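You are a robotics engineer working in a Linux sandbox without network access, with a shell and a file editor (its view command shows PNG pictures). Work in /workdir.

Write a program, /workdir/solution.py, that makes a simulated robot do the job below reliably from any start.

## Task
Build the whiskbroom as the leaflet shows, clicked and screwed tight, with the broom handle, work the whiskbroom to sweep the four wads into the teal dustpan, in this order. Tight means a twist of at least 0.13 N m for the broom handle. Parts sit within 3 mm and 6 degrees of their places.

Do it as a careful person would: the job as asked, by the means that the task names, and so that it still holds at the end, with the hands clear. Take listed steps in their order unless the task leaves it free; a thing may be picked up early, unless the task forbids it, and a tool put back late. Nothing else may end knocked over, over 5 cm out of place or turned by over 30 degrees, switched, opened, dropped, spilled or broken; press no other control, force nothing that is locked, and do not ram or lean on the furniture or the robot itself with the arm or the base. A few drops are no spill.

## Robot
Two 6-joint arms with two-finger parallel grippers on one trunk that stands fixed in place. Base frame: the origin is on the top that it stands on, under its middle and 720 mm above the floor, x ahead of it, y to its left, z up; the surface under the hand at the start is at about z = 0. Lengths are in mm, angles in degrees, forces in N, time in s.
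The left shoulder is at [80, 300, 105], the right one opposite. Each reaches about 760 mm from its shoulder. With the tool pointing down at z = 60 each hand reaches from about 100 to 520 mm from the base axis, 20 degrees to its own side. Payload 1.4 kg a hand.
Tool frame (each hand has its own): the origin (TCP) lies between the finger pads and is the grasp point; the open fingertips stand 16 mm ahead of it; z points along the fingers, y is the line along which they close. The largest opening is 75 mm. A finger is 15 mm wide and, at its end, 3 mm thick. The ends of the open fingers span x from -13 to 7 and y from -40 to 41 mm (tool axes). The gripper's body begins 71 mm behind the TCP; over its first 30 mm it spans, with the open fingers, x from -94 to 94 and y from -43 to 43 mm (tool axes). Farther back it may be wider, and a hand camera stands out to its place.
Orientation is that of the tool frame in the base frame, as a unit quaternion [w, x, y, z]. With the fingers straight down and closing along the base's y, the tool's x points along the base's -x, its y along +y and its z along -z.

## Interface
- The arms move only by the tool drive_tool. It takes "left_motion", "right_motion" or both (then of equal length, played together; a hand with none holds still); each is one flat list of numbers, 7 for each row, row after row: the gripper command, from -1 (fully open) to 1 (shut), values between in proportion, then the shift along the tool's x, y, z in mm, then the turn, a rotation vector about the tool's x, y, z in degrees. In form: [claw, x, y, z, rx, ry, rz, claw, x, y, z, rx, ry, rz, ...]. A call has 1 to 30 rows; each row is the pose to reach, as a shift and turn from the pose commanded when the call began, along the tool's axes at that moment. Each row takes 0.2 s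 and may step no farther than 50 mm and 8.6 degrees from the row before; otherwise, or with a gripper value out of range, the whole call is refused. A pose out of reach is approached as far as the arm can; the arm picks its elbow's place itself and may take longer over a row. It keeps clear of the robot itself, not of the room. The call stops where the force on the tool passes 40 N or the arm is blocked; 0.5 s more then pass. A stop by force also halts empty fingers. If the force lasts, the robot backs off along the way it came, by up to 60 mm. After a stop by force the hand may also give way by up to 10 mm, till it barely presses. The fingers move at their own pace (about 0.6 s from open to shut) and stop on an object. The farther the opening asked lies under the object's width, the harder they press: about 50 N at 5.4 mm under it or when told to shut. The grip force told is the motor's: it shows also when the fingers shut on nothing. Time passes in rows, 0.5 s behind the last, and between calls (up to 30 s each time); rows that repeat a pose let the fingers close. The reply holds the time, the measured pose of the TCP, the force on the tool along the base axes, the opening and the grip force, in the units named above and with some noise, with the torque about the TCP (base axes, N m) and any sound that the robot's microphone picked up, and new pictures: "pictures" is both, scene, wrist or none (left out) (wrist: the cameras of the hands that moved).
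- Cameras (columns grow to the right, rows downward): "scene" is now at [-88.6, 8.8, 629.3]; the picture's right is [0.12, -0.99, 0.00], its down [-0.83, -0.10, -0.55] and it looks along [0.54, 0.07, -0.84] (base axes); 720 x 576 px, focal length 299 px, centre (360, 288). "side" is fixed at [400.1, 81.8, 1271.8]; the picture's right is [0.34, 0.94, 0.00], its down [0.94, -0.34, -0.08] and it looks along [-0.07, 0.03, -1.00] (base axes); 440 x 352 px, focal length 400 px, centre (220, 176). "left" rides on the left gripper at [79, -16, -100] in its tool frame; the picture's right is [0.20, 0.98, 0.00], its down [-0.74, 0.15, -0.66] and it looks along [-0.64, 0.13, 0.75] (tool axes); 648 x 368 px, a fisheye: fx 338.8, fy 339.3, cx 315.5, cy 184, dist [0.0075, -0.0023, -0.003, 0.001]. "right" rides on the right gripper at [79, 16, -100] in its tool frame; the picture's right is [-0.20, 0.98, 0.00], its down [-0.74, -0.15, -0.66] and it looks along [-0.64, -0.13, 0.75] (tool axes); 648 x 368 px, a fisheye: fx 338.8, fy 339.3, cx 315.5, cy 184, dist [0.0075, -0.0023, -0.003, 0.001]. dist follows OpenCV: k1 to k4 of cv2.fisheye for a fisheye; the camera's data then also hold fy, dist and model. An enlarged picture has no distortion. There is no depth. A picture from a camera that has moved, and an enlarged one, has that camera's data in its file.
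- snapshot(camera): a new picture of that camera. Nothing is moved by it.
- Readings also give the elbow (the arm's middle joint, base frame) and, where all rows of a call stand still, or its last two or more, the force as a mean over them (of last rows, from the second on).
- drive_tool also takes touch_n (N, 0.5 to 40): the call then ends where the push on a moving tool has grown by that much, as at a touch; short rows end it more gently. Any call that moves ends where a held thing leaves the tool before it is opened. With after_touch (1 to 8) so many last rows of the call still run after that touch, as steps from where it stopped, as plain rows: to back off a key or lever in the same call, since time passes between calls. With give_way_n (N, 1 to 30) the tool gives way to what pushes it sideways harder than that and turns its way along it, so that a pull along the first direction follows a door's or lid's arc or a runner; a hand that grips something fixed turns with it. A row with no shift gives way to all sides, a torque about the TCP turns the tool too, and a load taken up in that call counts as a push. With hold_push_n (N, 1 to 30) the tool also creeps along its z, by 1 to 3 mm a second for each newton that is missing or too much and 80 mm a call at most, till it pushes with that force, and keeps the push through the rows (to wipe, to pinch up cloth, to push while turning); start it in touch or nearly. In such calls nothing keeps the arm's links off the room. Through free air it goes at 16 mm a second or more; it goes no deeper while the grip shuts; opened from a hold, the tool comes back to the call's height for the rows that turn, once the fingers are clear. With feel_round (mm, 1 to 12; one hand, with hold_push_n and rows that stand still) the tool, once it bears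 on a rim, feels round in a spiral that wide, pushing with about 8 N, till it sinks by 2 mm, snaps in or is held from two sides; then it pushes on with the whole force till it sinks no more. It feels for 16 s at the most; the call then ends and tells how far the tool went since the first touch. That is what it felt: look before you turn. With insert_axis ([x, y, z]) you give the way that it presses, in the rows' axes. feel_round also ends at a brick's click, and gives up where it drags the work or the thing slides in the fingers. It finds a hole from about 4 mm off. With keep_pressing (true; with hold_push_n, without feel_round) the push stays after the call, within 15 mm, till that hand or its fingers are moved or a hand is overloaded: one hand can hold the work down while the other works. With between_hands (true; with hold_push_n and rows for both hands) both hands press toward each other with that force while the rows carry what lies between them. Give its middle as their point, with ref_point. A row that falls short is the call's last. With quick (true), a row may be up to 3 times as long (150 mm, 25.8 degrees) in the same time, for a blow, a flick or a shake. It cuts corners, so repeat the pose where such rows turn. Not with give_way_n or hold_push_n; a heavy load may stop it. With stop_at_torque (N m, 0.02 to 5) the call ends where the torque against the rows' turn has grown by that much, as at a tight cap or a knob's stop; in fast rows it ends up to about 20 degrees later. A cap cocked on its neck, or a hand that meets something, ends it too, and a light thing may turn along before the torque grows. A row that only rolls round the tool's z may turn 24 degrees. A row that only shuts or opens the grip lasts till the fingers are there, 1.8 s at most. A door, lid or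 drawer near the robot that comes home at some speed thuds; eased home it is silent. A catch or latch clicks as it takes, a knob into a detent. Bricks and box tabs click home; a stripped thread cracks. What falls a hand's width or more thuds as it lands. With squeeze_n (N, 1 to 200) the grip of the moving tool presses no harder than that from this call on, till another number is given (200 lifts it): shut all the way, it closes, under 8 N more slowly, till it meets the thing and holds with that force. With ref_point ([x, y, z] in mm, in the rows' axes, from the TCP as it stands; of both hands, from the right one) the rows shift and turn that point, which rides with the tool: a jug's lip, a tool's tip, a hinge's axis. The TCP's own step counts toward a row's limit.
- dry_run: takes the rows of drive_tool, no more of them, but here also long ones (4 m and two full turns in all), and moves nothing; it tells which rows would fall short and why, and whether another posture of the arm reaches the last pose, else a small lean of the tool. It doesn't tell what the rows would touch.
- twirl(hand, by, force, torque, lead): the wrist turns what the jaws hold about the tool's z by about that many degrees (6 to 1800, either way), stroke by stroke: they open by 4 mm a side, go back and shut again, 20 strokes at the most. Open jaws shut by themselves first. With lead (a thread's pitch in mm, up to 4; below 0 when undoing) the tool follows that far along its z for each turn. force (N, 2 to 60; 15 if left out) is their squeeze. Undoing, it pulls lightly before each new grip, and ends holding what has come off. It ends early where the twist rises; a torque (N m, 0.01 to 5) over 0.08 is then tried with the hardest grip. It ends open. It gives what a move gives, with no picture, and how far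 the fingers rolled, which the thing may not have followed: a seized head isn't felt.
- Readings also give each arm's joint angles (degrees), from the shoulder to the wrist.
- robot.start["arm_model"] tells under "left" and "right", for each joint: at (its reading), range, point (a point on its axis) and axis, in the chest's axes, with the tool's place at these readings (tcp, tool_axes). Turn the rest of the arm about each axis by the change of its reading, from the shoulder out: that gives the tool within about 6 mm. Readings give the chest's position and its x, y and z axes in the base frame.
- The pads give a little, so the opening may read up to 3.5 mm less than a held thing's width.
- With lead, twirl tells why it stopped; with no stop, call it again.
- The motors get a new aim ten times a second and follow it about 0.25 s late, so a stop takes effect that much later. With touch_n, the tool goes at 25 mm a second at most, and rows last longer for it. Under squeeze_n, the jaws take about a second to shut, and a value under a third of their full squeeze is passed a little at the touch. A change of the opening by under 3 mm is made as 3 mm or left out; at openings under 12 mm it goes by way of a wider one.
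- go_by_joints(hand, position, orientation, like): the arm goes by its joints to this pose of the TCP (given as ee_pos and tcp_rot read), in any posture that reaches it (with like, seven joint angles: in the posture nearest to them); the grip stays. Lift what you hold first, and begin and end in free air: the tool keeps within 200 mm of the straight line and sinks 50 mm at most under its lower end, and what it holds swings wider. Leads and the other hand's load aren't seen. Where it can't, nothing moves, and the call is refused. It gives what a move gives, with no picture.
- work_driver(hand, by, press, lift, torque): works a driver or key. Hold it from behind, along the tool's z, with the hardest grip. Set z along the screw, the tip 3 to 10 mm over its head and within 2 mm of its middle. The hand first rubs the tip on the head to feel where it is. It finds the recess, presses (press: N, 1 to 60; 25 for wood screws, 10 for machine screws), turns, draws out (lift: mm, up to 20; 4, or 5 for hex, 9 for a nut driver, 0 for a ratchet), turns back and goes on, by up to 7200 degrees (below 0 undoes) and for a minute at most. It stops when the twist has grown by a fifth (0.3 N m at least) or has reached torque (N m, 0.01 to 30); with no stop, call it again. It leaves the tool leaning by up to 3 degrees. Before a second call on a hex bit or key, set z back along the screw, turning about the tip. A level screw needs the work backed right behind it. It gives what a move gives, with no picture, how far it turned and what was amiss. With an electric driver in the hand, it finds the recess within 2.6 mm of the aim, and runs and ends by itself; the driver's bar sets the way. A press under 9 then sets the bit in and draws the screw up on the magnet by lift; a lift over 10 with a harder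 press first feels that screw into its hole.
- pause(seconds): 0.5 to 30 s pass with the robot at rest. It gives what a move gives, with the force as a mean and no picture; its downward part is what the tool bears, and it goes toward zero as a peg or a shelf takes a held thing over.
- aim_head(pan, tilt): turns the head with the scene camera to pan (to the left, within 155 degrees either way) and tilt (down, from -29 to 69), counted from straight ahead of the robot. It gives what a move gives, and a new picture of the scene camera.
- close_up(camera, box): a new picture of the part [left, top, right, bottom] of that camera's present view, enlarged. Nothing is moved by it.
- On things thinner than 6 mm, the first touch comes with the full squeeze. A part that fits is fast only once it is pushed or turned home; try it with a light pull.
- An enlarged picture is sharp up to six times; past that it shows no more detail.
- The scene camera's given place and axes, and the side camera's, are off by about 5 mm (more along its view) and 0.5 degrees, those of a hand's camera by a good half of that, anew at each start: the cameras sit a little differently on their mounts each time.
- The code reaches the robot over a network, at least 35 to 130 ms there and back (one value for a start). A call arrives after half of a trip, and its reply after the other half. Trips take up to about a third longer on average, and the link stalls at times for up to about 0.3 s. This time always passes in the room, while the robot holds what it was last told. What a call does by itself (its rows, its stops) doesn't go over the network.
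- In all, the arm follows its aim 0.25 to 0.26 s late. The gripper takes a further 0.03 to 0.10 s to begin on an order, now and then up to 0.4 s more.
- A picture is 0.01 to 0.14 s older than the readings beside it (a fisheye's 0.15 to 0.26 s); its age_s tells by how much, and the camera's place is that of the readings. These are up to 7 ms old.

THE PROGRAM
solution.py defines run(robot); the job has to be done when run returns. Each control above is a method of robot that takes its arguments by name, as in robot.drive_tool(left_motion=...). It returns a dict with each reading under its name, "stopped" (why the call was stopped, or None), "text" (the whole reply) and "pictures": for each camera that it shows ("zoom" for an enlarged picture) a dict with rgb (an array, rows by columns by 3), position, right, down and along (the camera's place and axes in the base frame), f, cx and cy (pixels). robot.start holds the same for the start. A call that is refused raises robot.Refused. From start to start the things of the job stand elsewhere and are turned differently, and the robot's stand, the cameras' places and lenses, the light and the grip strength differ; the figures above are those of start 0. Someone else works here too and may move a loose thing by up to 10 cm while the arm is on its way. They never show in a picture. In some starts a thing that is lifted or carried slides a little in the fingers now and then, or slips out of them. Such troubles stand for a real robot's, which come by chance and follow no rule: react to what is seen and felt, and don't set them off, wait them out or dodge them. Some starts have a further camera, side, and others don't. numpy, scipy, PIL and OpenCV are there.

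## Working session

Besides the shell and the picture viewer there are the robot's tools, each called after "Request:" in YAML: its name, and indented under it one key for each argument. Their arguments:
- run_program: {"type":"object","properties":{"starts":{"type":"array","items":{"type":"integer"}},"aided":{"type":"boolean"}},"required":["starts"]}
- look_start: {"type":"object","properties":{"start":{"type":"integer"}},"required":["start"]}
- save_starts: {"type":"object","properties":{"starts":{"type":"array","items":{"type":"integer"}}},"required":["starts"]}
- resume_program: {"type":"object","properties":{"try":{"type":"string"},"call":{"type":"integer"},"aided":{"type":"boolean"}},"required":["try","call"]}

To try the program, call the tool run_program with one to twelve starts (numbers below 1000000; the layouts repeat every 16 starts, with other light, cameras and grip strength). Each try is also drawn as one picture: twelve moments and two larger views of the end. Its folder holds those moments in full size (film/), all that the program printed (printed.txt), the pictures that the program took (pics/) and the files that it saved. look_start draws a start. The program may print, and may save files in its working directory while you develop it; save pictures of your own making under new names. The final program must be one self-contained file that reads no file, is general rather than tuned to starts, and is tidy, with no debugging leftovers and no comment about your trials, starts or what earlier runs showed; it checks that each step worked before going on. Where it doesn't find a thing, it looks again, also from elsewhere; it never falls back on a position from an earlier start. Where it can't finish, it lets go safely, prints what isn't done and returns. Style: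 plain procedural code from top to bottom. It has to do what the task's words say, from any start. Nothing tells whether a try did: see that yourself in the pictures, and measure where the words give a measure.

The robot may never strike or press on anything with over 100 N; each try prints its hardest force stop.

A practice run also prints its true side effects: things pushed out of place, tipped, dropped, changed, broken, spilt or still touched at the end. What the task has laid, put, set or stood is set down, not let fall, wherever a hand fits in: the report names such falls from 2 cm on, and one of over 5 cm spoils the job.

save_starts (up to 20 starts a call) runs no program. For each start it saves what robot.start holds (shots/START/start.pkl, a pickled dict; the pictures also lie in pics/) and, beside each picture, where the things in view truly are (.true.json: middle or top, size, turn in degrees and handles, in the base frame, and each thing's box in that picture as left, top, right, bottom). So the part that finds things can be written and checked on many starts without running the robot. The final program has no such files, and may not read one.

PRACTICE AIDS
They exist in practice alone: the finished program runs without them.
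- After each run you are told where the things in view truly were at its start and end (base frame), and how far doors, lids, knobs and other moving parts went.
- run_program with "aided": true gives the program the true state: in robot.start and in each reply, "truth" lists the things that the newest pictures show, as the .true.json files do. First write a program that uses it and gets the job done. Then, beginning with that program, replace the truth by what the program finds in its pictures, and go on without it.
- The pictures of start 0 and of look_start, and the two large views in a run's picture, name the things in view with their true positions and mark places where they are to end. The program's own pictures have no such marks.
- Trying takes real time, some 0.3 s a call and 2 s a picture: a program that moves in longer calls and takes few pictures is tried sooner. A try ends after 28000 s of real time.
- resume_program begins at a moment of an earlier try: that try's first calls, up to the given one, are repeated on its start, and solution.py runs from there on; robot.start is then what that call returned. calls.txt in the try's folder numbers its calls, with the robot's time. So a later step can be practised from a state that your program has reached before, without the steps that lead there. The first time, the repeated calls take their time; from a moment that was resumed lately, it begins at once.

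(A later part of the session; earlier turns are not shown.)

```bash
cd /workdir; cat src/50_move.py src/55_grip.py
```

```text
# ---------------------------------------------------------------- keeping clear


def put_thing(name, shape, pose=np.eye(4)):
    """Note where a thing stands, so that the arms keep clear of it."""
    world["things"][name] = {"shape": shape, "pose": pose, "planes": placed_planes(shape, pose)}


def put_part(name, pose):
    put_thing(name, PARTS[name]["shape"], pose)
    world["last seen"][name] = middle_of(name, pose)


def pose_of(name):
    return world["things"][name]["pose"]


def all_solids(but=()):
    return [planes for name, thing in world["things"].items() if name not in but for planes in thing["planes"]]


def skin(shape, spacing):
    """Points along all edges of a shape and across its faces."""
    points = []
    for body in shape:
        corners = body["corners"]
        for a, b, c in corners[ConvexHull(corners).simplices]:
            n = int(max(length(b - a), length(c - a), length(c - b)) / spacing * 1.5) + 1
            points += [a + ((b - a) * i + (c - a) * j) / n for i in range(n + 1) for j in range(n + 1 - i)]
    points = np.array(points)
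    return np.vstack([body["corners"] for body in shape]
                     + [points[np.unique(np.floor(points / spacing), axis=0, return_index=True)[1]]])


def balls(points, radius):
    return np.c_[points, np.full(len(points), radius)]


FINGER_SKIN = skin(finger_shape(0, 1), 9)
HAND_BALLS = np.vstack([balls([(x, y, -77) for x in (-79, -55, -30, -8) for y in (-32, -11, 11, 32)], 14),
                        balls([(-72, 0, -95)], 22), balls([(-44, 0, z) for z in (-105, -125, -145, -170)], 32)])
LINK_BALLS = ((0, balls([(0, 0, z) for z in (-80, -40, 0)], 55)),
              (1, balls([(0, 0, z) for z in range(0, 265, 44)], 48)),
              (2, np.vstack([balls([(-60, 0, z) for z in range(35, 246, 35)], 45), balls([(-35, 0, -5)], 70)])),
              (3, balls([(0, 0, 37)], 42)))


def robot_balls(hand, joints, width):
    """Balls that fill the arm, the gripper and what it holds; those of the arm's foot come first."""
    arm = arms[hand]
    poses = true_links(hand, joints)
    finger = FINGER_SKIN + (0, width / 2, 0)
    camera = carry(arm["mount"], (0, 0, -10))
    on_tool = np.vstack([balls([camera], 21), balls(np.linspace(camera, (-44, 0, -113), 7)[1:5], 11), HAND_BALLS,
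                         balls(finger, 0), balls(finger * (1, -1, 1), 0), arm["load"]])
    return np.vstack([np.c_[carry(poses[link], group[:, :3]), group[:, 3]]
                      for link, group in LINK_BALLS + ((6, on_tool),)])


def clearance_test(hand, but=(), width=None):
    """A function that tells how far the arm stays from everything at given joint angles."""
    solids = all_solids(but)
    width = opening(hand) if width is None else width
    other = robot_balls(OTHER[hand], read_joints(OTHER[hand]), opening(OTHER[hand]))
    other = np.vstack([other[other[:, 3] > 0], other[other[:, 3] == 0][::12] + (0, 0, 0, 8)])
    foot, arm_count = 10, sum(len(group) for _, group in LINK_BALLS)

    def gap_between(a, b):
        return (cdist(a[:, :3], b[:, :3]) - a[:, 3:] - b[:, 3]).min()

    def clearance(joints):
        own = robot_balls(hand, joints, width)
        free, camera = own[foot:], own[arm_count:arm_count + 1]
        return min((gaps(solids, free[:, :3]) - free[:, 3]).min(), gap_between(own, other) - 40,
                   gap_between(camera, own[:foot]), gap_between(own[arm_count + 1:], own[:foot]) - 10,
                   gap_between(camera, own[foot:arm_count]) + 15)

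    return clearance


# ---------------------------------------------------------------- moving

SHAKE = np.array([1, -0.8, -0.9, -1.8, 2, 2])
MOST_LEAD = np.array([0.7, 1.1, 1.2, 1.9, 1.6, 1.5])
CARRYING_SPEED = 0.6


def play(hand, aims, **options):
    """Send joint aims as rows, with more rows put in where a step would be too long."""
    arm = arms[hand]
    aims = [aim for a, b in zip([arm["aim"]] + aims, aims) for aim in np.linspace(a, b, int(stride(hand, a, b) / 1.06) + 2)[1:]]
    for first in range(0, len(aims), 30):
        back = inverse(links(hand, arm["aim"])[-1])
        rows = []
        for aim in aims[first:first + 30]:
            step = back @ links(hand, aim)[-1]
            rows += [arm["claw"], *step[:3, 3], *turn_vector(step)]
            note_aim(hand, aim)
        reply = call("drive_tool", **{hand + "_motion": [float(x) for x in rows]}, pictures="none", **options)
        why = reply["stopped"] or next((key for key in reply if "out of reach" in key), None)
        if why:
            arm["aim"], arm["astray"] = read_joints(hand), True
            raise Trouble(f"the {hand} arm did not get through: {why}")


def anchor(hand):
    """After a stop, make the robot's aim agree again with the one that rows are counted from."""
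    arm = arms[hand]
    if arm.pop("astray", False):
        pose = links(hand, arm["aim"])[-1]
        vector = np.radians(turn_vector(pose))
        call("go_by_joints", hand=hand, position=pose[:3, 3].tolist(), like=list(world["reading"][hand + "_joint angles"]),
             orientation=[math.cos(length(vector) / 2), *(unit(vector) * math.sin(length(vector) / 2)).tolist()])


def stride(hand, a, b):
    """How many rows at full speed lie between two sets of joint angles."""
    change = change_between(links(hand, a)[-1], links(hand, b)[-1])
    return max(length(change[:3]) / 44, length(change[3:]) / 7.6, np.abs(a - b).max() / 9)


def timed(hand, corners, speed, clearance=None):
    """Joint aims, one for each row, that ease along a path at a share of the full speed.

    The wrist trails the other joints, so the arm slows down where it passes close to things.
    """
    fine = [corners[0]]
    for a, b in zip(corners, corners[1:]):
        fine += list(np.linspace(a, b, int(np.abs(a - b).max() / 3) + 2)[1:])
    rooms = np.array([clearance(joints) if clearance else np.inf for joints in fine])
    speeds = np.clip((minimum_filter1d(rooms, 3) - 5) / 32, 0.22, speed)
    way = np.cumsum([0] + [(stride(hand, a, b) + 1e-9) / share for a, b, share in zip(fine, fine[1:], speeds)])
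    for count in range(1, 1000):
        steps = np.minimum(1, 0.4 * np.minimum(np.arange(count) + 1, count - np.arange(count) - 0.3))
        if steps.sum() >= way[-1]:
            break
    marks = np.cumsum(steps) / steps.sum() * way[-1]
    return list(np.array([np.interp(marks, way, column) for column in np.array(fine).T]).T)


def find_path(hand, goal, margin):
    """Corners of a path to the goal's joint angles that keeps a margin except near its ends, or None."""
    clearance = clearance_test(hand)
    ends = (read_joints(hand), goal)
    end_gaps = [clearance(end) - 1.5 for end in ends]

    def is_clear(a, b):
        way, part = max(length((b - a) * JOINT_LEVER), 1), 0.0
        while True:
            joints = a + (b - a) * min(part, 1)
            gap = clearance(joints)
            if gap < min(margin, *(end_gap + 0.04 * length((joints - end) * JOINT_LEVER)
                                   for end, end_gap in zip(ends, end_gaps))):
                return False
            if part >= 1:
                return True
            part += max(0.8 * gap, 8) / way

    if end_gaps[1] < -2:
        return None
    if is_clear(*ends):
        return list(ends)
    chance = np.random.default_rng(0)
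    trees = [[[end]] for end in ends]
    for attempt in range(700):
        tree, other = trees[attempt % 2], trees[1 - attempt % 2]
        path = tree[chance.integers(len(tree))]
        step = chance.normal(size=6) * chance.uniform(1, 12) * (1, 1, 1, 1, 1.5, 2.5)
        via = path[-1] + step + chance.uniform(-12, 0) * np.array([0, 1, 0, chance.uniform(-1, 0.5), 0, 0])
        via = np.clip(via, JOINT_RANGE[:, 0] + 2.5, JOINT_RANGE[:, 1] - 2.5)
        if joint_room(via) < 2 or not is_clear(path[-1], via):
            continue
        tree.append(path + [via])
        nearest = min(other, key=lambda path: length((path[-1] - via) * JOINT_LEVER))
        for meeting in (nearest, other[chance.integers(len(other))]):
            if is_clear(via, meeting[-1]):
                corners = (tree[-1] + meeting[::-1])[::1 - 2 * (attempt % 2)]
                short = [0]
                while short[-1] < len(corners) - 1:
                    short.append(next(i for i in range(len(corners) - 1, short[-1], -1)
                                      if i == short[-1] + 1 or is_clear(corners[short[-1]], corners[i])))
                return [corners[i] for i in short]
    return None


def travel(hand, goal):
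    """Take the arm through free air to the goal's joint angles."""
    corners = find_path(hand, goal, world["margin"]) or find_path(hand, goal, world["margin"] / 3)
    if corners is None:
        raise Trouble(f"the {hand} arm found no clear way")
    arms[hand]["watching"] = False
    speed = CARRYING_SPEED if "held" in arms[hand] else 1.0
    play(hand, timed(hand, [arms[hand]["aim"]] + corners[1:], speed, clearance_test(hand)) + [goal])
    anchor(hand)


def joints_along(hand, poses):
    joints = [joints_for(hand, pose, spare=0.8) for pose in poses]
    if any(step is None for step in joints):
        raise Trouble(f"the {hand} arm does not reach that far")
    return joints


def aims_along(hand, poses):
    """The joint aims that hold the tool at poses against the weight of what it carries."""
    return np.array([joints - load_torques(hand, links(hand, joints)) / STIFFNESS for joints in joints_along(hand, poses)])


def poses_between(a, b, step):
    change = change_between(a, b)
    count = int(max(length(change[:3]) / step, length(change[3:]) / min(6, step))) + 1
    return [nudged(a, change * (i + 1) / count) for i in range(count)]


def follow(hand, poses, leads=0):
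    """Lead the tool through poses, one for each row, pulling each joint ahead by its friction."""
    joints, aims = read_joints(hand), aims_along(hand, poses)
    steps = np.diff(aims, axis=0, prepend=[joints - load_torques(hand, links(hand, joints)) / STIFFNESS])
    play(hand, list(aims + FRICTION_LAG * np.clip(steps / 0.06, -1, 1) + leads))


def glide(hand, goal, step=8.0):
    """Move the tool in a straight line, by about step mm a row."""
    follow(hand, poses_between(tool_now(hand), goal, step))


def come_in(hand, start, goal, lead, shake=0):
    """Go back to a pose and come from there to the goal, with a lead on each joint.

    Friction leaves the same error each time, and more surely so if all joints are
    shaken loose first. Gives the lead that would have made up for the error.
    """
    far, near = aims_along(hand, [start, goal]) + lead
    loose = far + SHAKE
    play(hand, [far] + [loose, loose, far, far] * shake + [(far + near) / 2, near, near])
    return lead + joints_along(hand, [goal])[0] - arms[hand]["calibration"][PLAY] * arm_state(hand)[2] - read_joints(hand)


def settle(hand, start, goal, point, within, shake=0, tries=4, lead=None):
    """Come in to a pose again and again until a point that rides with the tool is where it should be.

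    Height counts less than the place seen from above. Gives the joints' lead.
    """
    far, near = joints_along(hand, [start, goal])
    if lead is None:
        lead = FRICTION_LAG * np.clip((near - far) / 0.3, -1, 1)
    for attempt in range(tries):
        better = come_in(hand, start, goal, lead, shake)
        now = tool_now(hand)
        miss = length((carry(now, point) - carry(goal, point)) * (1, 1, 0.5))
        if max(miss, length(change_between(now, goal)[3:]) / 1.3) < within * (1 + attempt / 8) or attempt == tries - 1:
            return lead
        lead = np.clip(lead + (better - lead) * (1 if attempt == 0 else 0.6), -MOST_LEAD, MOST_LEAD)


def set_jaws(hand, width, squeeze=200):
    """Open or shut the fingers with the arm at rest."""
    arms[hand]["claw"] = float(np.clip(1 - width / 37.5, -1, 1))
    play(hand, [arms[hand]["aim"]], squeeze_n=squeeze)


def hold(hand, name, pose):
    """Note that a part, which is now at this pose, rides in the hand."""
    world["things"].pop(name, None)
    in_tool = inverse(tool_now(hand)) @ pose
    arms[hand]["held"] = name, in_tool
    arms[hand]["load"] = balls(carry(in_tool, skin(PARTS[name]["shape"], 9)), 0)


def held_pose(hand):
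    return tool_now(hand) @ arms[hand]["held"][1]


def note_release(hand, pose):
    """Note that the held part is no longer in the hand but at a pose."""
    put_part(arms[hand].pop("held")[0], pose)
    arms[hand]["load"] = np.zeros((0, 4))
    arms[hand].pop("best score", None)


def let_go(hand, width, pose):
    note_release(hand, pose)
    set_jaws(hand, width)


# ---------------------------------------------------------------- looking


def go_to_look(hand, target, radius, distance, toward=None, slack=25.0, but=(), apart=(), sights=()):
    """Bring the hand's camera to a clear view of a ball round the target.

    toward is the wanted direction of the view, apart lists directions to keep away from,
    and sights are points that matter more than the rest.
    """
    arm = arms[hand]
    target = np.asarray(target, float)
    mount = camera_mount(hand, arm["calibration"])
    clearance = clearance_test(hand)
    screens = all_solids(UNSEEN + tuple(but)) + sum(hand_solids(OTHER[hand]).values(), [])
    here = read_joints(hand)
    chance = np.random.default_rng(len(arm["fixes"]))
    probes = target + np.vstack([circle(0.7 * radius, 0, 12), circle(0.35 * radius, 0, 6), (0, 0, 0)])
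    probes = np.vstack([probes, *list(sights) * 3])
    sideways = max(0.05, 0.7 - radius / distance)
    options = []
    for attempt in range(2500):
        if len(options) >= 30 or (attempt > 1000 and options):
            break
        wanted = -UP if toward is None else unit(toward)
        direction = unit(wanted + chance.normal(size=3) * np.radians(slack) * 0.6 * (1 + attempt / 1500))
        far = distance * chance.uniform(0.9, 1.2 + attempt / 2500)
        in_camera = unit([chance.uniform(-sideways, sideways), chance.uniform(-0.5, -0.2), 1])
        camera = frame(target - far * direction, direction, chance.normal(size=3)) @ inverse(frame((0, 0, 0), in_camera, (1, 0, 0)))
        joints = joints_for(hand, camera @ inverse(mount), spare=3)
        if joints is None or any(angle_between(direction, other) < 30 for other in apart):
            continue
        if clearance(joints) < world["margin"] + 3:
            continue
        fingers = placed_planes(gripper_shape(opening(hand)), camera @ inverse(mount))
        covered = hidden(screens + fingers, camera[:3, 3], probes).mean()
        options.append((angle_between(direction, wanted) / slack + 3 * far / distance + 8 * covered
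                        + np.abs(joints - here).max() / 90, attempt, joints))
    for _, _, joints in sorted(options)[:4]:
        if find_path(hand, joints, world["margin"]) is not None:
            travel(hand, joints)
            return rest(hand)
    raise Trouble(f"the {hand} camera found no place to look from")


def rest(hand):
    """Wait until the arm has stopped swinging."""
    for _ in range(3):
        before = read_pose(hand)
        call("pause", seconds=0.5)
        if length(change_between(before, read_pose(hand)) * (1, 1, 1, 3, 3, 3)) < 0.8:
            break


# ---------------------------------------------------------------- choosing a grip


def hand_balls(width):
    finger = FINGER_SKIN + (0, width / 2, 0)
    return np.vstack([HAND_BALLS, balls(finger, 0), balls(finger * (1, -1, 1), 0)])


def grips(name, twins, firm, weak=(), axis=np.eye(4)):
    """The ways to hold a part, firm ones and such as only carry it, and the turns that leave it looking the same.

    Each kind is the height on the axis that is gripped, how far along the pads that is,
    the width there, the headings from which it may be taken, and a cost.
    """
    solids = placed_planes(PARTS[name]["shape"], np.eye(4))
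    options = []
    for kind in [*firm, *weak]:
        height, depth, width, headings, cost = kind
        around = hand_balls(width + 3)
        for toward in headings:
            for lean in range(-132, 133, 3):
                tool = axis @ leaning((0, 0, height), toward, lean) @ shift(0, 0, -depth)
                if (gaps(solids, carry(tool, around[:, :3])) - 1.2 * around[:, 3]).min() > 0:
                    options.append((tool, width, cost + abs(lean) / 40, kind in weak))
    return {**dict(zip(("tools", "widths", "costs", "weak"), map(np.array, zip(*options)))), "twins": np.array(twins)}


def all_grips():
    half, round_ = [np.eye(4), turn_z(180)], [turn_z(yaw) for yaw in range(0, 360, 10)]

    def flipped(height):
        return round_ + [shift(0, 0, height) @ turn_x(180) @ twin for twin in round_]

    sides = ((24.4, [0]), (18, [90]))
    tuft = grips(TUFTS[0], half, [(92, depth, *side, cost) for side in sides for depth, cost in ((9, 0), (12, 2))],
                 [(60, 11, 21, [0], 4)])
    return {"shoulder": grips("shoulder", half, [(34, 6, 30, [90], 0)], [(68, 7, 10, range(0, 180, 15), 3)]),
            "collar": grips("collar", flipped(12), [(10.6, 9, 29, [0], 0), (6, 9, 29, [0], 0), (8, 12, 29, [0], 2)]),
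            "handle": grips("handle", round_, [(48, 6, 21, [0], 0), (48, 10, 21, [0], 2)]),
            "sleeve": grips("sleeve", flipped(47), [(24, 6, 25.5, [0], 0), (38, 6, 25.5, [0], 0.5), (24, 10, 25.5, [0], 2)]),
            "cap": grips("cap", half, [(10.6, 9, 25, range(0, 180, 10), 0), (6, 10, 25, range(0, 180, 10), 0)]),
            "broom": grips("broom", half, [(170, 6, 21, range(-10, 11, 5), 0)]),
            "dustpan": grips("dustpan", half[:1], [(way, 6, 24, range(0, 360, 10), way / 20) for way in (22, 40, 60)], axis=PAN_HANDLE),
            **{name: tuft for name in TUFTS}}


FLOORS = ("table", "mat", "holders")
SPARE_WIDTH = 15


def backed(tool, way=35):
    """The pose from which the tool comes to a grip."""
    return shift(way * unit(UP - tool[:3, 2])) @ tool


def station(pose, *moves, weak=0.0, steepest=180):
    """A place for a part, with the motions that the hand must be able to make with it there.

    weak is what a weak grip costs there, and steepest the lean beyond which the tool pushes badly.
    """
    return {"pose": pose, "moves": moves or (shift(0, 0, 40),), "weak": weak, "steepest": steepest}


def hopeful_costs(hand, name, place):
    """What each grip on each twin of the part costs at a station, as far as reach and the ground tell."""
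    ways = world["grips"][name]
    tools = place["pose"] @ ways["twins"][:, None] @ ways["tools"]
    joints = rough_joints(hand, tools)
    room = joint_room(joints)
    ok = room > 2.5
    for move in place["moves"]:
        room[ok] = np.minimum(room[ok], joint_room(rough_joints(hand, move @ tools[ok])))
        ok = room > 2.5
    half = np.broadcast_to(ways["widths"], ok.shape)[ok][:, None, None] / 2 + SPARE_WIDTH / 2
    corners = np.array([(x, side * y, z, 0, side) for side in (-1, 1) for x, y, z in ((6.5, 3, 15.5), (-6.5, 3, 15.5), (-94, 25, -51))]
                       + [(*carry(camera_mount(hand, arms[hand]["calibration"]), (0, 0, -10)), 21, 0)])
    points = corners[:, :3] + half * np.outer(corners[:, 4], (0, 1, 0))
    points = points @ tools[ok][:, :3, :3].transpose(0, 2, 1) + tools[ok][:, None, :3, 3]
    floors = [planes for floor in FLOORS for planes in world["things"][floor]["planes"]]
    heights = gaps(floors, points.reshape(-1, 3)).reshape(-1, len(corners)) - corners[:, 3]
    costs = np.full(ok.shape, np.inf)
    costs[ok] = np.where(heights.min(1) > 0, 2 / (heights.min(1).clip(0) + 0.5) + 20 / room[ok] + 12 / (heights[:, 2:].min(1, initial=99, where=corners[2:, 2] < 0).clip(0) + 2)
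                         + 10 * np.abs(tools[ok][:, 2, 1]) + np.abs(joints[ok][:, 4] - 90) / 30, np.inf)
    leans = np.degrees(np.arccos(-tools[..., 2, 2].clip(-1, 1)))
    return costs + np.where(ways["weak"], place["weak"], 0) + (leans - place["steepest"]).clip(0) / 5


def crowding(hand, name, place, tool, width):
    """What it costs that other things are near when the tool grips the part at a station."""
    clearance = clearance_test(hand, (name,) + FLOORS[:2], width + SPARE_WIDTH)
    gap = 10.0
    for pose in [tool, backed(tool), backed(tool, 15)] + [move @ tool for move in place["moves"]]:
        joints = joints_for(hand, pose)
        gap = min(gap, -1 if joints is None else clearance(joints))
        if gap < 1:
            return np.inf
    return 10 / gap - 1


def spare_stations(name):
    """Free places where a part can be put down to be taken in another way."""
    part = PARTS[name]
    spots = [(-125, -40, MAT_TOP), (-125, 50, MAT_TOP)]
    if name == "broom":
        spots = [(x, y, MAT_TOP * (y < 300)) for x, y in ((-125, -10), (-150, -10), (-125, -60), (-200, 500))]
    points = skin(part["shape"], 12)
    others = all_solids((name,) + FLOORS)
    places = []
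    for rest in part["rests"]:
        upright = rest[2, 2] > 0.99
        if upright and name in TUFTS + ["broom"]:
            continue
        round_ = upright and len(world["grips"][name]["twins"]) > 2
        for spot in spots + [(x, y, HOLDER_TOP) for x, y in HOLDERS[:1] if upright and name == "cap"]:
            for yaw in range(0, 1 if round_ else 180 if upright else 360, 10 if upright else 30):
                pose = shift(spot) @ turn_z(yaw) @ rest
                if gaps(others, carry(pose, points)).min() > 15:
                    places.append(station(pose))
    return places


def plan_move(hand, name, here, goal):
    """Choose how to take a part and where to bring it: to the goal, or to where it can be taken better.

    Gives the tool's pose for the grip, the width gripped, the part's new pose, whether that is the goal,
    and the cost of the whole way.
    """
    ways = world["grips"][name]
    places = [here, goal]
    costs = np.array([hopeful_costs(hand, name, place) for place in places]) + ways["costs"] / 2
    best, checked = costs.min(1), set()
    for _ in range(3000):
        to_go, take_up = [best[1]], []
        for _ in range(3 * (len(places) > 2)):
            take_up.append(best[2:] + to_go[-1])
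            to_go.append((best[2:] + take_up[-1].min(1)[:, None]).min(0) + 8)
        totals = best[0] + np.array(to_go)
        if totals.min() > 22 and len(places) == 2:
            places += spare_stations(name)
            costs = np.concatenate([costs, [hopeful_costs(hand, name, place) + ways["costs"] / 2 for place in places[2:]]])
            best = costs.min(1)
            continue
        if totals.min() == np.inf:
            break
        regrips, grip = np.unravel_index(totals.argmin(), totals.shape)
        chain = [(0, grip)]
        for later in take_up[:regrips][::-1]:
            via = (best[2:, grip] + later.min(1)).argmin()
            chain += [(via + 2, grip), (via + 2, later[via].argmin())]
            grip = chain[-1][1]
        chain = [(i, costs[i, :, grip].argmin(), grip) for i, grip in chain + [(1, grip)]]
        tools = [places[i]["pose"] @ ways["twins"][twin] @ ways["tools"][grip] for i, twin, grip in chain]
        if checked.issuperset(chain):
            return tools[0], ways["widths"][chain[0][2]], tools[1] @ inverse(tools[0]) @ here["pose"], regrips == 0, totals.min()
        for (i, twin, grip), tool in zip(chain, tools):
            if (i, twin, grip) not in checked:
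                checked.add((i, twin, grip))
                costs[i, twin, grip] += crowding(hand, name, places[i], tool, ways["widths"][grip])
                best[i, grip] = costs[i, :, grip].min()
    raise Trouble(f"the {hand} hand found no way to take the {name}")


def lifting_station(name):
    return station(pose_of(name), shift(0, 0, 100 if name == "broom" else 45))


def effort(hand, name, goal):
    """What it would cost a hand to bring a part to its station; infinite if it cannot."""
    try:
        return plan_move(hand, name, lifting_station(name), goal)[-1]
    except Trouble:
        return np.inf
```

```bash
cd /workdir; cat src/60_start.py src/70_fetch.py
```

```text
# ---------------------------------------------------------------- getting ready

PARTS_MIDDLE = np.array([-50, -270, 12.0])
LOOSE = ["shoulder", "sleeve", "collar", "cap"]


def begin(robot):
    """Set up what is known of the arms and the room before anything is seen."""
    world.clear()
    world.update({"robot": robot, "reading": robot.start, "things": {}, "margin": 25.0, "built": ["bar"], "heard": "",
                  "last seen": {name: PARTS_MIDDLE for name in PARTS}, "in holder": {"handle", *TUFTS}, "searches": 0,
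                  "put on": None})
    for hand in SIDE:
        lens = robot.start["pictures"][hand]
        camera = shift(lens["position"])
        camera[:3, :3] = np.array([lens["right"], lens["down"], lens["along"]]).T
        left, _, right = np.linalg.svd(camera[:3, :3])
        camera[:3, :3] = left @ right
        calibration = CALIBRATION_GUESS.copy()
        calibration[:2] = -415, -30
        arms[hand] = {"calibration": calibration, "aim": read_joints(hand), "lag": np.zeros(6), "pull": np.zeros(6), "claw": -1.0,
                      "fixes": [], "watching": False,
                      "doubt": np.diag(CALIBRATION_DOUBT ** 2), "first": read_joints(hand),
                      "mount": inverse(read_pose(hand)) @ camera, "load": np.zeros((0, 4)),
                      "lens": (lens["f"], (lens["cx"], lens["cy"]), lens["rgb"].shape[:2])}
    put_thing("table", [block((-900, 900), (-900, 1200), (-50, 0))])
    put_thing("mat", [MAT])
    put_thing("posts", POSTS + [SPARE_PEG])
    put_thing("parts' space", [block((-260, 130), (-410, -110), (0, 130))])
    put_thing("dustpan's space", [block((-220, 330), (320, 720), (0, 80))])
    put_part("bar", np.eye(4))
    put_thing("holders", HOLDER_BLOCKS)
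    for name, (x, y) in zip(TUFTS, HOLDERS):
        put_part(name, shift(x, y, MAT_TOP))
    put_part("handle", shift(HANDLE_PEG))
    put_room("left")
    world["grips"] = all_grips()


# Joint angles from which each hand's camera sees the mat and the jig, well above everything.
SURVEY = {"left": [(40, -3, 87, 79, 92, 24), (51, 29, 53, 81, 99, 64), (12, -5, 109, 45, 42, 56),
                   (22, 16, 80, 81, 72, -34), (65, 3, 96, 75, 120, -103), (76, -47, 135, 46, 123, -98)],
          "right": [(53, 9, 79, 78, 93, 32), (44, 31, 48, 80, 95, 80), (-11, -13, 109, 72, 36, 2),
                    (28, 20, 74, 77, 36, -18), (73, 10, 93, 84, 125, -80), (55, -22, 110, 68, 102, -106)]}


def put_room(hand):
    """Note the fixed surroundings and the space behind the jig, which are known from the robot's foot."""
    base = base_pose(arms[hand]["calibration"])
    first = arms[hand]["first"]
    base[:3, 3] += tool_at(hand, first)[:3, 3] - carry(base, links(hand, first)[-1][:3, 3])
    jig = inverse(base)[0, 3]
    put_thing("room", [block((jig + 290, 900), (-900, 1200), (0, 900)), block((-300, 800), (-600, -500), (0, 900)),
                       box(30, 30, 0, 700), box(55, 55, 0, 40)], base)
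    put_thing("edge's space", [block((-300, 900), (770, 900), (0, 20))], base)
    put_thing("cloth's space", [solid([(jig + x, y, z) for x, z in ((95, 0), (95, 70), (200, 115), (290, 115), (290, 0))
                                       for y in (100, 335)])], base)
    put_thing("leaflet's space", [solid([(x, y, z) for x, z in ((450, 0), (620, 275), (700, 0), (700, 275))
                                         for y in (-480, 110)])], base)


def find_kit(hand):
    """Look at the kit from several sides until the arm knows where it stands."""
    views = []
    for joints in SURVEY[hand]:
        travel(hand, np.array(joints, float))
        rest(hand)
        views.append(take_picture(hand))
        views[-1]["fixed"] = fix_on_kit(views[-1])
    for view in views:
        view["fixed"] = view["fixed"] or fix_on_kit(view)
    if sum(view["fixed"] for view in views) < 3:
        raise Trouble(f"the {hand} camera did not find the kit")
    learn_grey(hand, [view for view in views if view["fixed"]])
    put_room(hand)
    world["survey"] = views


def rise():
    """Lift both hands out from among the things."""
    for hand in SIDE:
        play(hand, timed(hand, [arms[hand]["aim"], arms[hand]["aim"] - (0, 22, 0, 0, 0, 0)], 0.7))


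def park(hand):
    if np.abs(arms[hand]["aim"] - PARKED[hand]).max() > 1:
        travel(hand, PARKED[hand])


def find_loose_parts():
    """Find the leaflet and the parts that lie about."""
    wide = []
    for toward in ((0.3, 0.1, -1), (0.1, -0.6, -1), (0.7, 0.5, -1)):
        go_to_look("right", PARTS_MIDDLE, 250, 330, toward, slack=15)
        wide.append(take_picture("right", PARTS_MIDDLE, 250))
        fix_on_kit(wide[-1])
    find_leaflet(world["survey"] + wide)
    find_parts(LOOSE, wide, PARTS_MIDDLE, 260)
    world["things"].pop("parts' space", None)
    world["margin"] = 12.0


# ---------------------------------------------------------------- fetching parts


def study_from_here(hand, target, radius):
    """A picture of a place; a wide one from the same spot tells where exactly the camera is."""
    view, wide = take_picture(hand, target, radius), take_picture(hand)
    if fix_on_kit(wide):
        view["camera"] = wide["camera"]
    return view


def study(hand, target, radius, distance, toward=None, **options):
    go_to_look(hand, target, radius, distance, toward, **options)
    return study_from_here(hand, target, radius)


def direction_of(view, target):
    return unit(target - view["camera"][:3, 3])


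def inspect(hand, name):
    """Look closely at a part from two sides; tells whether it is near where it was last seen."""
    middle, radius = middle_of(name, pose_of(name)), PARTS[name]["radius"]
    views = []
    for side in (-1, 1):
        toward = carry(turn_z(heading(middle - true_links(hand, PARKED[hand])[0][:3, 3]) + 45 * side), (1, 0, -1))
        views.append(study(hand, middle, radius + 20, 130 + 1.3 * radius, toward, but=[name],
                           apart=[direction_of(view, middle) for view in views]))
    pose, fit = best_pose(name, views, middle, [world["things"].pop(name)["pose"]])
    if fit > 0.5:
        put_part(name, pose)
    return fit > 0.5


def search(name):
    """Find a part anew, first near where it was last seen and then all over the table."""
    world["things"].pop(name, None)
    world["in holder"].discard(name)
    last = world["last seen"][name]
    areas = [(x, y) for x in (-200, 0) for y in (-350, -120, 120, 350)]
    areas.sort(key=lambda area: length(area - last[:2]))
    for centre, radius in [(last[:2], 140), (last[:2], 250)] + [(area, 180) for area in areas]:
        hand = "left" if centre[1] > 0 else "right"
        park(OTHER[hand])
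        put_thing("parts' space", [drum((radius, 0), (radius, 80))], shift(*centre, 0))
        world["searches"] += 1
        views = []
        for around in (-110, 0, 110):
            toward = carry(turn_z(around + wrap(37 * world["searches"], 90)), (0.45, 0, -1))
            try:
                views.append(study(hand, (*centre, 12), radius, 170 + 0.6 * radius, toward, slack=15))
            except Trouble:
                continue
        del world["things"]["parts' space"]
        if len(views) > 1:
            find_parts([name], views, centre, radius)
        if name in world["things"]:
            return
    raise Trouble(f"the {name} was not found")


def last_look(hand, name):
    """The small motion that brings a part from where it was seen to where it shows now; None if it is gone."""
    pose = pose_of(name)
    middle = middle_of(name, pose)
    views = [take_picture(hand, middle, PARTS[name]["radius"] + 15)]
    doubt = np.array([1.5, 1.5, 0.7, 0.2, 0.2, 1])
    motion, share = fit_edges(views, {name: pose}, shift(middle), doubt, 3)
    moved = climb(name, patches(name, views, middle), pose, [0, 1])[1]
    other, other_share = fit_edges(views, {name: moved}, shift(middle), doubt, 3)
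    if other_share > share + 0.1 and length((other @ moved - motion @ pose)[:3, 3]) > 4:
        return None
    return motion if share > 0.25 else None


def take(hand, name, tool, width):
    """Close the fingers on a part at a pose of the tool, after a last look at it."""
    set_jaws(hand, width + SPARE_WIDTH)
    travel(hand, joints_along(hand, [backed(tool)])[0])
    rest(hand)
    arms[hand]["taken from"] = [] if name in world["in holder"] else [pose_of(name)]
    world["in holder"].discard(name)
    motion = last_look(hand, name)
    if motion is None:
        raise Trouble(f"the {name} is not where it was seen")
    pose, tool = motion @ pose_of(name), motion @ tool
    glide(hand, backed(tool, 8), 6)
    settle(hand, backed(tool, 8), tool, np.zeros(3), 1.2)
    set_jaws(hand, 0)
    gripped = opening(hand)
    if abs(gripped - width + 1) > 4:
        set_jaws(hand, width + SPARE_WIDTH)
        glide(hand, backed(tool))
        raise Trouble(f"the fingers missed the {name}: they shut to {gripped} mm")
    arms[hand]["gripped"], arms[hand]["troubles"] = gripped, 0
    off_middle = carry(inverse(tool_now(hand)), tool[:3, 3])[1]
    hold(hand, name, shift(-off_middle * tool[:3, 1]) @ pose)


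def tool_for(hand, pose):
    """The tool's pose that brings the held part to a pose."""
    return pose @ inverse(arms[hand]["held"][1])


def release(hand, pose):
    """Open the fingers on a part that rests at a pose and take the hand away."""
    name, tool = held(hand)[0], tool_now(hand)
    let_go(hand, opening(hand) + SPARE_WIDTH, pose)
    on_stick = name in ("handle", "sleeve", "cap", "broom") and pose[2, 2] > 0.9 and tool[2, 3] > 150
    glide(hand, tool @ shift(0, 0, -35) if on_stick else backed(tool), 6)


def set_down(hand, pose):
    """Stand the held part at a pose and take the hand away."""
    travel(hand, joints_along(hand, [shift(0, 0, 18) @ tool_for(hand, pose)])[0])
    rest(hand)
    check_hold(hand, [take_picture(hand, middle_of(*held(hand)), PARTS[held(hand)[0]]["radius"] + 10)])
    tool = tool_for(hand, pose)
    glide(hand, shift(0, 0, 5) @ tool, 4)
    glide(hand, shift(0, 0, -0.7) @ tool, 1.5)
    release(hand, pose)


def put_aside(hand):
    """Set the held part down where it was taken from or at a free place, tipped up a little if the grip needs that."""
    name = held(hand)[0]
    near_floor, in_air = clearance_test(hand, FLOORS), clearance_test(hand)
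    around = hand_balls(opening(hand) + SPARE_WIDTH)
    floors = [planes for floor in FLOORS for planes in world["things"][floor]["planes"]]
    rests = [place["pose"] @ twin for place in spare_stations(name) for twin in world["grips"][name]["twins"]]
    for tip, pose in [(0, pose) for pose in arms[hand]["taken from"]] + [(tip, pose) for tip in (0, 12, 24, 36) for pose in rests]:
        if tip:
            axis = unit(np.cross(UP, tool_for(hand, pose)[:3, 2]))
            middle = shift(middle_of(name, pose))
            pose = middle @ turn(tip * axis) @ inverse(middle) @ pose
            pose = shift(0, 0, -height_over_ground(name, pose)) @ pose
        tool = tool_for(hand, pose)
        if (gaps(floors, carry(tool, around[:, :3])) - around[:, 3]).min() > -0.5:
            joints = [joints_for(hand, step, 3) for step in (tool, shift(0, 0, 18) @ tool, backed(tool))]
            if all(step is not None for step in joints) and min(near_floor(joints[0]), in_air(joints[1])) > 5:
                return set_down(hand, pose)
    raise Trouble(f"no place was found to put the {name} down")


def held(hand):
    return arms[hand]["held"][0], held_pose(hand)


def check_hold(hand, views):
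    """Measure how the part sits in the fingers; if it fits badly where it was, try where it may have slid."""
    name, pose = held(hand)
    tool = tool_now(hand)

    def fit(start):
        motion, share = fit_edges(views, {name: start}, tool, np.array([3, 1, 3, 1, 5, 1.0]), 5)
        return (share + colour_match(name, views, motion @ start)) / 2, motion @ start

    score, fitted = fit(pose)
    if length(fitted[:3, 3] - pose[:3, 3]) > 2.5:
        score, fitted = fit(fitted)
    if score < 0.95 * arms[hand].get("best score", 1):
        slides = [shift(x, 0, z) @ turn_y(tip) for x in (-7, 0, 7) for z in (-3, 4, 11) for tip in range(-20, 21, 4)]
        small = patches(name, views, middle_of(name, pose))
        seeds = sorted((tool @ slide @ inverse(tool) @ pose for slide in slides), key=lambda seed: -colour_score(name, small, seed))
        other_score, other = max((fit(seed) for seed in seeds[:8]), key=lambda result: result[0])
        if other_score > score + 0.06:
            score, fitted = fit(other)
    arms[hand]["best score"] = max(score, arms[hand].get("best score", 0))
    hold(hand, name, fitted)
    return score


def choose_hand(name, goal):
    """The nearer hand, unless the other one does better; a hand that watches the slots stays there if it can."""
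    near = "left" if middle_of(name, pose_of(name))[1] > 0 else "right"
    far, easy = OTHER[near], 7.5 if name in TUFTS else 1000
    if name in TUFTS and arms[far]["watching"] and effort(near, name, goal) < easy:
        return near
    park(far)
    near_effort = effort(near, name, goal)
    if near_effort < easy:
        return near
    park(near)
    if effort(far, name, goal) < near_effort:
        return far
    if near_effort < np.inf:
        return near
    del world["things"][name]
    raise Trouble(f"neither hand found a way to take the {name}")


def fetch(hand, name, goal):
    """Take a part so that it can be brought to its station; gives the pose that it is to have there."""
    for _ in range(4):
        if name not in world["in holder"] and not inspect(hand, name):
            raise Trouble(f"the {name} is not where it was seen")
        here = lifting_station(name)
        tool, width, pose, at_goal, _ = plan_move(hand, name, here, goal)
        take(hand, name, tool, width)
        glide(hand, here["moves"][0] @ tool_now(hand), 6)
        if at_goal:
            return pose
        set_down(hand, pose)
    raise Trouble(f"the {name} could not be taken the right way")


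# ---------------------------------------------------------------- fitting parts


def post_watcher(hand, joint, radius):
    """Bring the other hand's camera to where it sees the work from the side and is out of the way."""
    staying = hand == "left" and arms[hand]["held"][0] in TUFTS
    put_thing("work space", [block((-250, 60), (-140, 140), (0, 330)) if staying else drum((60, 0), (60, 330))])
    sight = carry(turn_z(heading(tool_now(hand)[:3, 2]) + 90 * SIDE[hand]), (1, 0, -0.35))
    try:
        study(OTHER[hand], joint, radius, 260 if staying else 210, sight, slack=15, but=world["built"])
    finally:
        del world["things"]["work space"]
    arms[OTHER[hand]]["watching"] = True


def look_at_broom(hand, point, radius):
    """A picture of the broom round a point; it corrects the arm's idea of where the broom stands."""
    view = take_picture(hand, point, radius)
    built = {name: pose_of(name) for name in world["built"]}
    motion, view["share"] = fit_edges([view], built, shift(point), np.array([1.5, 1.5, 1.5, 0.4, 0.4, 0.4]), 3)
    if view["share"] > 0.25:
        view["camera"] = inverse(motion) @ view["camera"]
        arms[hand]["calibration"][:3] -= carry(motion, point) - point
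    return view


def watch_joint(hand, joint, radius):
    """Measure with both cameras where the held part is over the broom."""
    views = [look_at_broom(side, joint, radius) for side in (hand, OTHER[hand])]
    check_hold(hand, views)
    name, pose = held(hand)
    if name == "cap":
        hold(hand, name, fit_edges(views, {name: pose}, pose, np.array([0.2, 0.2, 0.2, 0.2, 0.2, 10]), 1.5)[0] @ pose)


def bearing(hand, tool, point, force):
    """The joint aims with which the tool, touching at a pose, bears straight down at a point."""
    joints = joints_along(hand, [shift(0, 0, -0.12 * force) @ tool])[0]
    return np.clip(joints + lead_for(hand, joints, point, -force * UP), JOINT_RANGE[:, 0] + 1, JOINT_RANGE[:, 1] - 1)


def push(hand, tool, point, force):
    """Bear down on a point and ease off again; tells whether something snapped home."""
    shares = (0, 0.25, 0.5, 0.75, 0.9, 1, 1, 1, 1, 0.6, 0.3, 0)
    play(hand, [bearing(hand, tool, point, force * share) for share in shares])
    return "snap" in world["heard"] or "click" in world["heard"]


def lower(hand, pose, way, lead, step):
    """Take the held part straight down from a pose, with the joints' lead that brought it there."""
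    depths = np.r_[np.linspace(0, way, int(abs(way) / step) + 2)[1:], way]
    play(hand, list(aims_along(hand, [tool_for(hand, shift(0, 0, -depth) @ pose) for depth in depths]) + lead))


def enter(hand, seat, entry, radius, least):
    """Bring the held part's underside onto what takes it, by least mm or more, and give the joints' lead.

    entry is the way from their first meeting to the seat. A tuft is lined up above its neighbours' heads.
    """
    name = arms[hand]["held"][0]
    rim = shift(0, 0, entry) @ seat
    hover = 16 if name in TUFTS else 2.5
    travel(hand, joints_along(hand, [tool_for(hand, shift(0, 0, hover + 8) @ rim)])[0])
    look = carry(rim, (0, 0, radius / 3))
    if not arms[OTHER[hand]]["watching"]:
        post_watcher(hand, look, radius)
    rest(hand)
    watch_joint(hand, look, radius)
    glide(hand, tool_for(hand, shift(0, 0, hover + 6.5) @ rim), 4)
    lead = None
    for attempt in range(7):
        start, goal = (tool_for(hand, shift(0, 0, height) @ rim) for height in (hover + 6.5, hover))
        lead = settle(hand, start, goal, arms[hand]["held"][1][:3, 3], 0.5, shake=1, lead=lead)
        watch_joint(hand, look, radius)
        off = change_between(rim, held_pose(hand))
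        if length(off[:2]) < (1.2 if name in TUFTS else 0.7) + 0.1 * attempt and abs(off[5]) < 2.5 + attempt:
            lower(hand, shift(0, 0, hover) @ rim, hover + 6.5, lead, 2)
            if name in TUFTS:
                watch_joint(hand, look, radius)
            off = change_between(rim, held_pose(hand))
            if off[2] < -least and length(off[:2]) < 3.5:
                return lead
            lower(hand, held_pose(hand), off[2] - hover - 6.5, lead, 4)
    raise Trouble(f"the {name} did not go on")


# ---------------------------------------------------------------- building the broom

# For each part: the height of its seat, the way that it goes in to get there, how far it must go
# in without a push, the size of the view on the joint, and the pushes with which it snaps home.
JOINTS = {**{name: (16.7, 84.3, 4, 60, (17, 24, 30)) for name in TUFTS},
          "shoulder": (101, 12.7, 4, 90, (20, 26, 32)),
          "collar": (155, 22, 4, 35, ()),
          "handle": (167.5, 9.5, 3.3, 30, ()),
          "sleeve": (227.3, 55.2, 3.5, 30, ()),
          "cap": (274.7, 7.8, 2, 30, (12, 17, 24))}
SLOT_OF = dict(zip(TUFTS, (2, 1, 0, 3, 4, 5)))
ORDER = TUFTS + ["shoulder", "collar", "handle", "sleeve", "cap"]
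TUFT_DROP = 18
LEAST_TWIST = 0.17


def holder_of(name):
    return next((hand for hand in SIDE if arms[hand].get("held", [None])[0] == name), None)


def seat_station(name):
    height, entry = JOINTS[name][:2]
    if name in TUFTS:
        return station(shift(0, SLOTS[SLOT_OF[name]], height + TUFT_DROP), shift(0, 0, 92), weak=np.inf)
    strokes = [turn_z(-angle) for angle in (30, 60, 90) if name == "handle"]
    return station(shift(0, 0, height), shift(0, 0, entry + 11), *strokes, weak=3, steepest=60 if name == "cap" else 180)


def put_on(name):
    """Fetch a part and let it down on the broom as far as it goes without a push."""
    height, entry, least, radius, _ = JOINTS[name]
    if holder_of(name) is None:
        if name not in world["things"]:
            search(name)
        world["hand"] = choose_hand(name, seat_station(name))
        world["seat"] = fetch(world["hand"], name, seat_station(name))
        world["seat"][2, 3] = height
    hand, seat = world["hand"], world["seat"]
    lead = enter(hand, seat, entry, radius, least)
    world["heard"], world["grip"] = "", shift(0, 0, -height) @ tool_for(hand, seat)
    if name != "handle":
        lower(hand, shift(0, 0, entry - 6.5) @ seat, entry - 6.5 - TUFT_DROP * (name in TUFTS), lead, 5 if name in TUFTS else 3)
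    world["put on"] = name


def height_seen(hand, name, pose, radius):
    """How high a part that is about at a pose on the broom truly sits, or None if it is not there."""
    view = look_at_broom(hand, pose[:3, 3] + 2.5 * UP if name == "handle" else middle_of(name, pose), radius)
    motion, share = fit_edges([view], {name: pose}, pose, np.array([0.3, 0.3, 3, 0.5, 0.5, 0.01]), 2.5)
    return (motion @ pose)[2, 3] if share > 0.3 else None


def check_seat(hand, name, seat, within):
    """Make sure by looking that a part that has been let go sits on its seat; else it is to be fetched anew."""
    radius = JOINTS[name][3]
    seen = height_seen(OTHER[hand], name, seat, radius) if arms[OTHER[hand]]["watching"] else None
    for side in (-1, 1):
        if seen is None or abs(seen - seat[2, 3]) > within:
            go_to_look(hand, middle_of(name, seat), radius, 170, (1, 0.5 * side, -0.6), but=[name])
            seen = height_seen(hand, name, seat, radius)
    if seen is None or abs(seen - seat[2, 3]) > within:
        world["put on"] = None
        raise Trouble(f"the {name} does not sit home")


def press_tuft(hand, name, seat):
    """Let a tuft go in its slot and press it home with the shut fingertips."""
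    if holder_of(name):
        let_go(hand, opening(hand) + 10, seat)
        glide(hand, shift(0, 0, 15) @ tool_now(hand), 6)
    set_jaws(hand, 0)
    head, tip = carry(seat, (0, 0, 97)), np.array([5, 0, 15.5])
    clearance, options = clearance_test(hand, [name]), []
    for toward in range(-90, 91, 15):
        for lean in range(12, 50, 6):
            top = leaning(head, toward, lean) @ shift(-tip)
            joints = joints_for(hand, shift(0, 0, 22) @ top, 3)
            if joints is not None and clearance(joints) > 8:
                room = joint_room(joints + lead_for(hand, joints, head, -24 * UP))
                options.append((np.abs(joints - read_joints(hand)).max() / 25 + lean / 15 + max(0, 3 - room), toward, top))
    if not options:
        raise Trouble(f"the {hand} hand found no way to press the {name}")
    top = min(options, key=lambda option: option[0])[2]
    for _ in range(2):
        travel(hand, joints_along(hand, [shift(0, 0, 22) @ top])[0])
        glide(hand, shift(0, 0, 10) @ top, 5)
        settle(hand, shift(0, 0, 10) @ top, shift(0, 0, 3) @ top, tip, 1.5)
        snapped = any(push(hand, top, head, force) for force in JOINTS[name][4])
        glide(hand, shift(0, 0, 30) @ top, 6)
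        if snapped:
            return
    check_seat(hand, name, seat, 0.6)


def snap_on(hand, name, seat):
    """Push a part home until it clicks; a weak grip is first changed for a firm one."""
    if holder_of(name) and arms[hand]["gripped"] < 15:
        release(hand, shift(0, 0, max(0, held_pose(hand)[2, 3] - seat[2, 3])) @ seat)
    if not holder_of(name):
        park(OTHER[hand])
        here = station(pose_of(name), shift(0, 0, JOINTS[name][1] + 11), weak=np.inf, steepest=55)
        take(hand, name, *plan_move(hand, name, here, here)[:2])
    if not any(push(hand, tool_for(hand, seat), seat[:3, 3], force) for force in JOINTS[name][4]):
        world["put on"] = None
        raise Trouble(f"the {name} did not click")
    release(hand, seat)


def slide_on(hand, name, seat):
    """Bring a loose fit to rest on its seat."""
    if holder_of(name):
        push(hand, tool_for(hand, seat), seat[:3, 3], 6)
        release(hand, seat)
    check_seat(hand, name, seat, 2.5)


def screw_on(hand, name, seat):
    """Turn the handle down its stud, stroke by stroke with the whole hand going round it, until it is tight."""
    park(OTHER[hand])
    grip = world["grip"]
    if holder_of(name):
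        note_release(hand, held_pose(hand))
    height = pose_of(name)[2, 3]
    if opening(hand) > 30:
        travel(hand, joints_along(hand, [shift(0, 0, height) @ grip @ shift(0, 0, -35)])[0])
        glide(hand, shift(0, 0, height) @ grip, 5)
        set_jaws(hand, 0, 40)
    clearance = clearance_test(hand, ("shoulder", "collar", name), 41)

    def farthest(angles):
        for angle, beyond in zip(angles, angles[1:]):
            joints = joints_for(hand, shift(0, 0, height) @ turn_z(beyond) @ grip, 3)
            if joints is None or clearance(joints) < 8:
                return angle
        return angles[-1]

    begin_at, end_at = farthest(range(0, 45, 5)), farthest(range(0, -135, -5))
    angle, twists, tight = 0, world.setdefault("twists", []), 0
    for _ in range(int(2400 / max(begin_at - end_at, 40))):
        angles = np.r_[np.linspace(angle, end_at, (angle - end_at) // 7 + 2), end_at]
        poses = [shift(0, 0, height + (a - angle) * 1.5 / 360) @ turn_z(a) @ grip for a in angles]
        follow(hand, poses, np.array([bearing(hand, pose, height * UP, 2) - joints_for(hand, pose, 0.8) for pose in poses]))
        twists.append(world["reading"][hand + "_moment"][2])
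        set_jaws(hand, 39)
        seen = height_seen(hand, name, shift(0, 0, max(height - 0.4, seat[2, 3])), 28)
        height = height if seen is None else seen
        put_part(name, shift(0, 0, height))
        tight += twists[-1] > np.percentile(twists, 30) + LEAST_TWIST and height < seat[2, 3] + 2
        angle = begin_at if tight < 2 else (begin_at + end_at) // 2
        angles = np.r_[np.linspace(end_at, angle, (angle - end_at) // 7 + 2), angle]
        follow(hand, [shift(0, 0, height) @ turn_z(a) @ grip for a in angles])
        if tight == 2:
            put_part(name, seat)
            return glide(hand, tool_now(hand) @ shift(0, 0, -35), 6)
        set_jaws(hand, 0, 40)
    raise Trouble("the handle did not get tight")


def add_part(name):
    """Fetch a part, put it on the broom and make it fast."""
    if world["put on"] != name:
        put_on(name)
    fasten = press_tuft if name in TUFTS else screw_on if name == "handle" else snap_on if JOINTS[name][4] else slide_on
    fasten(world["hand"], name, world["seat"])
    world["built"].append(name)
```

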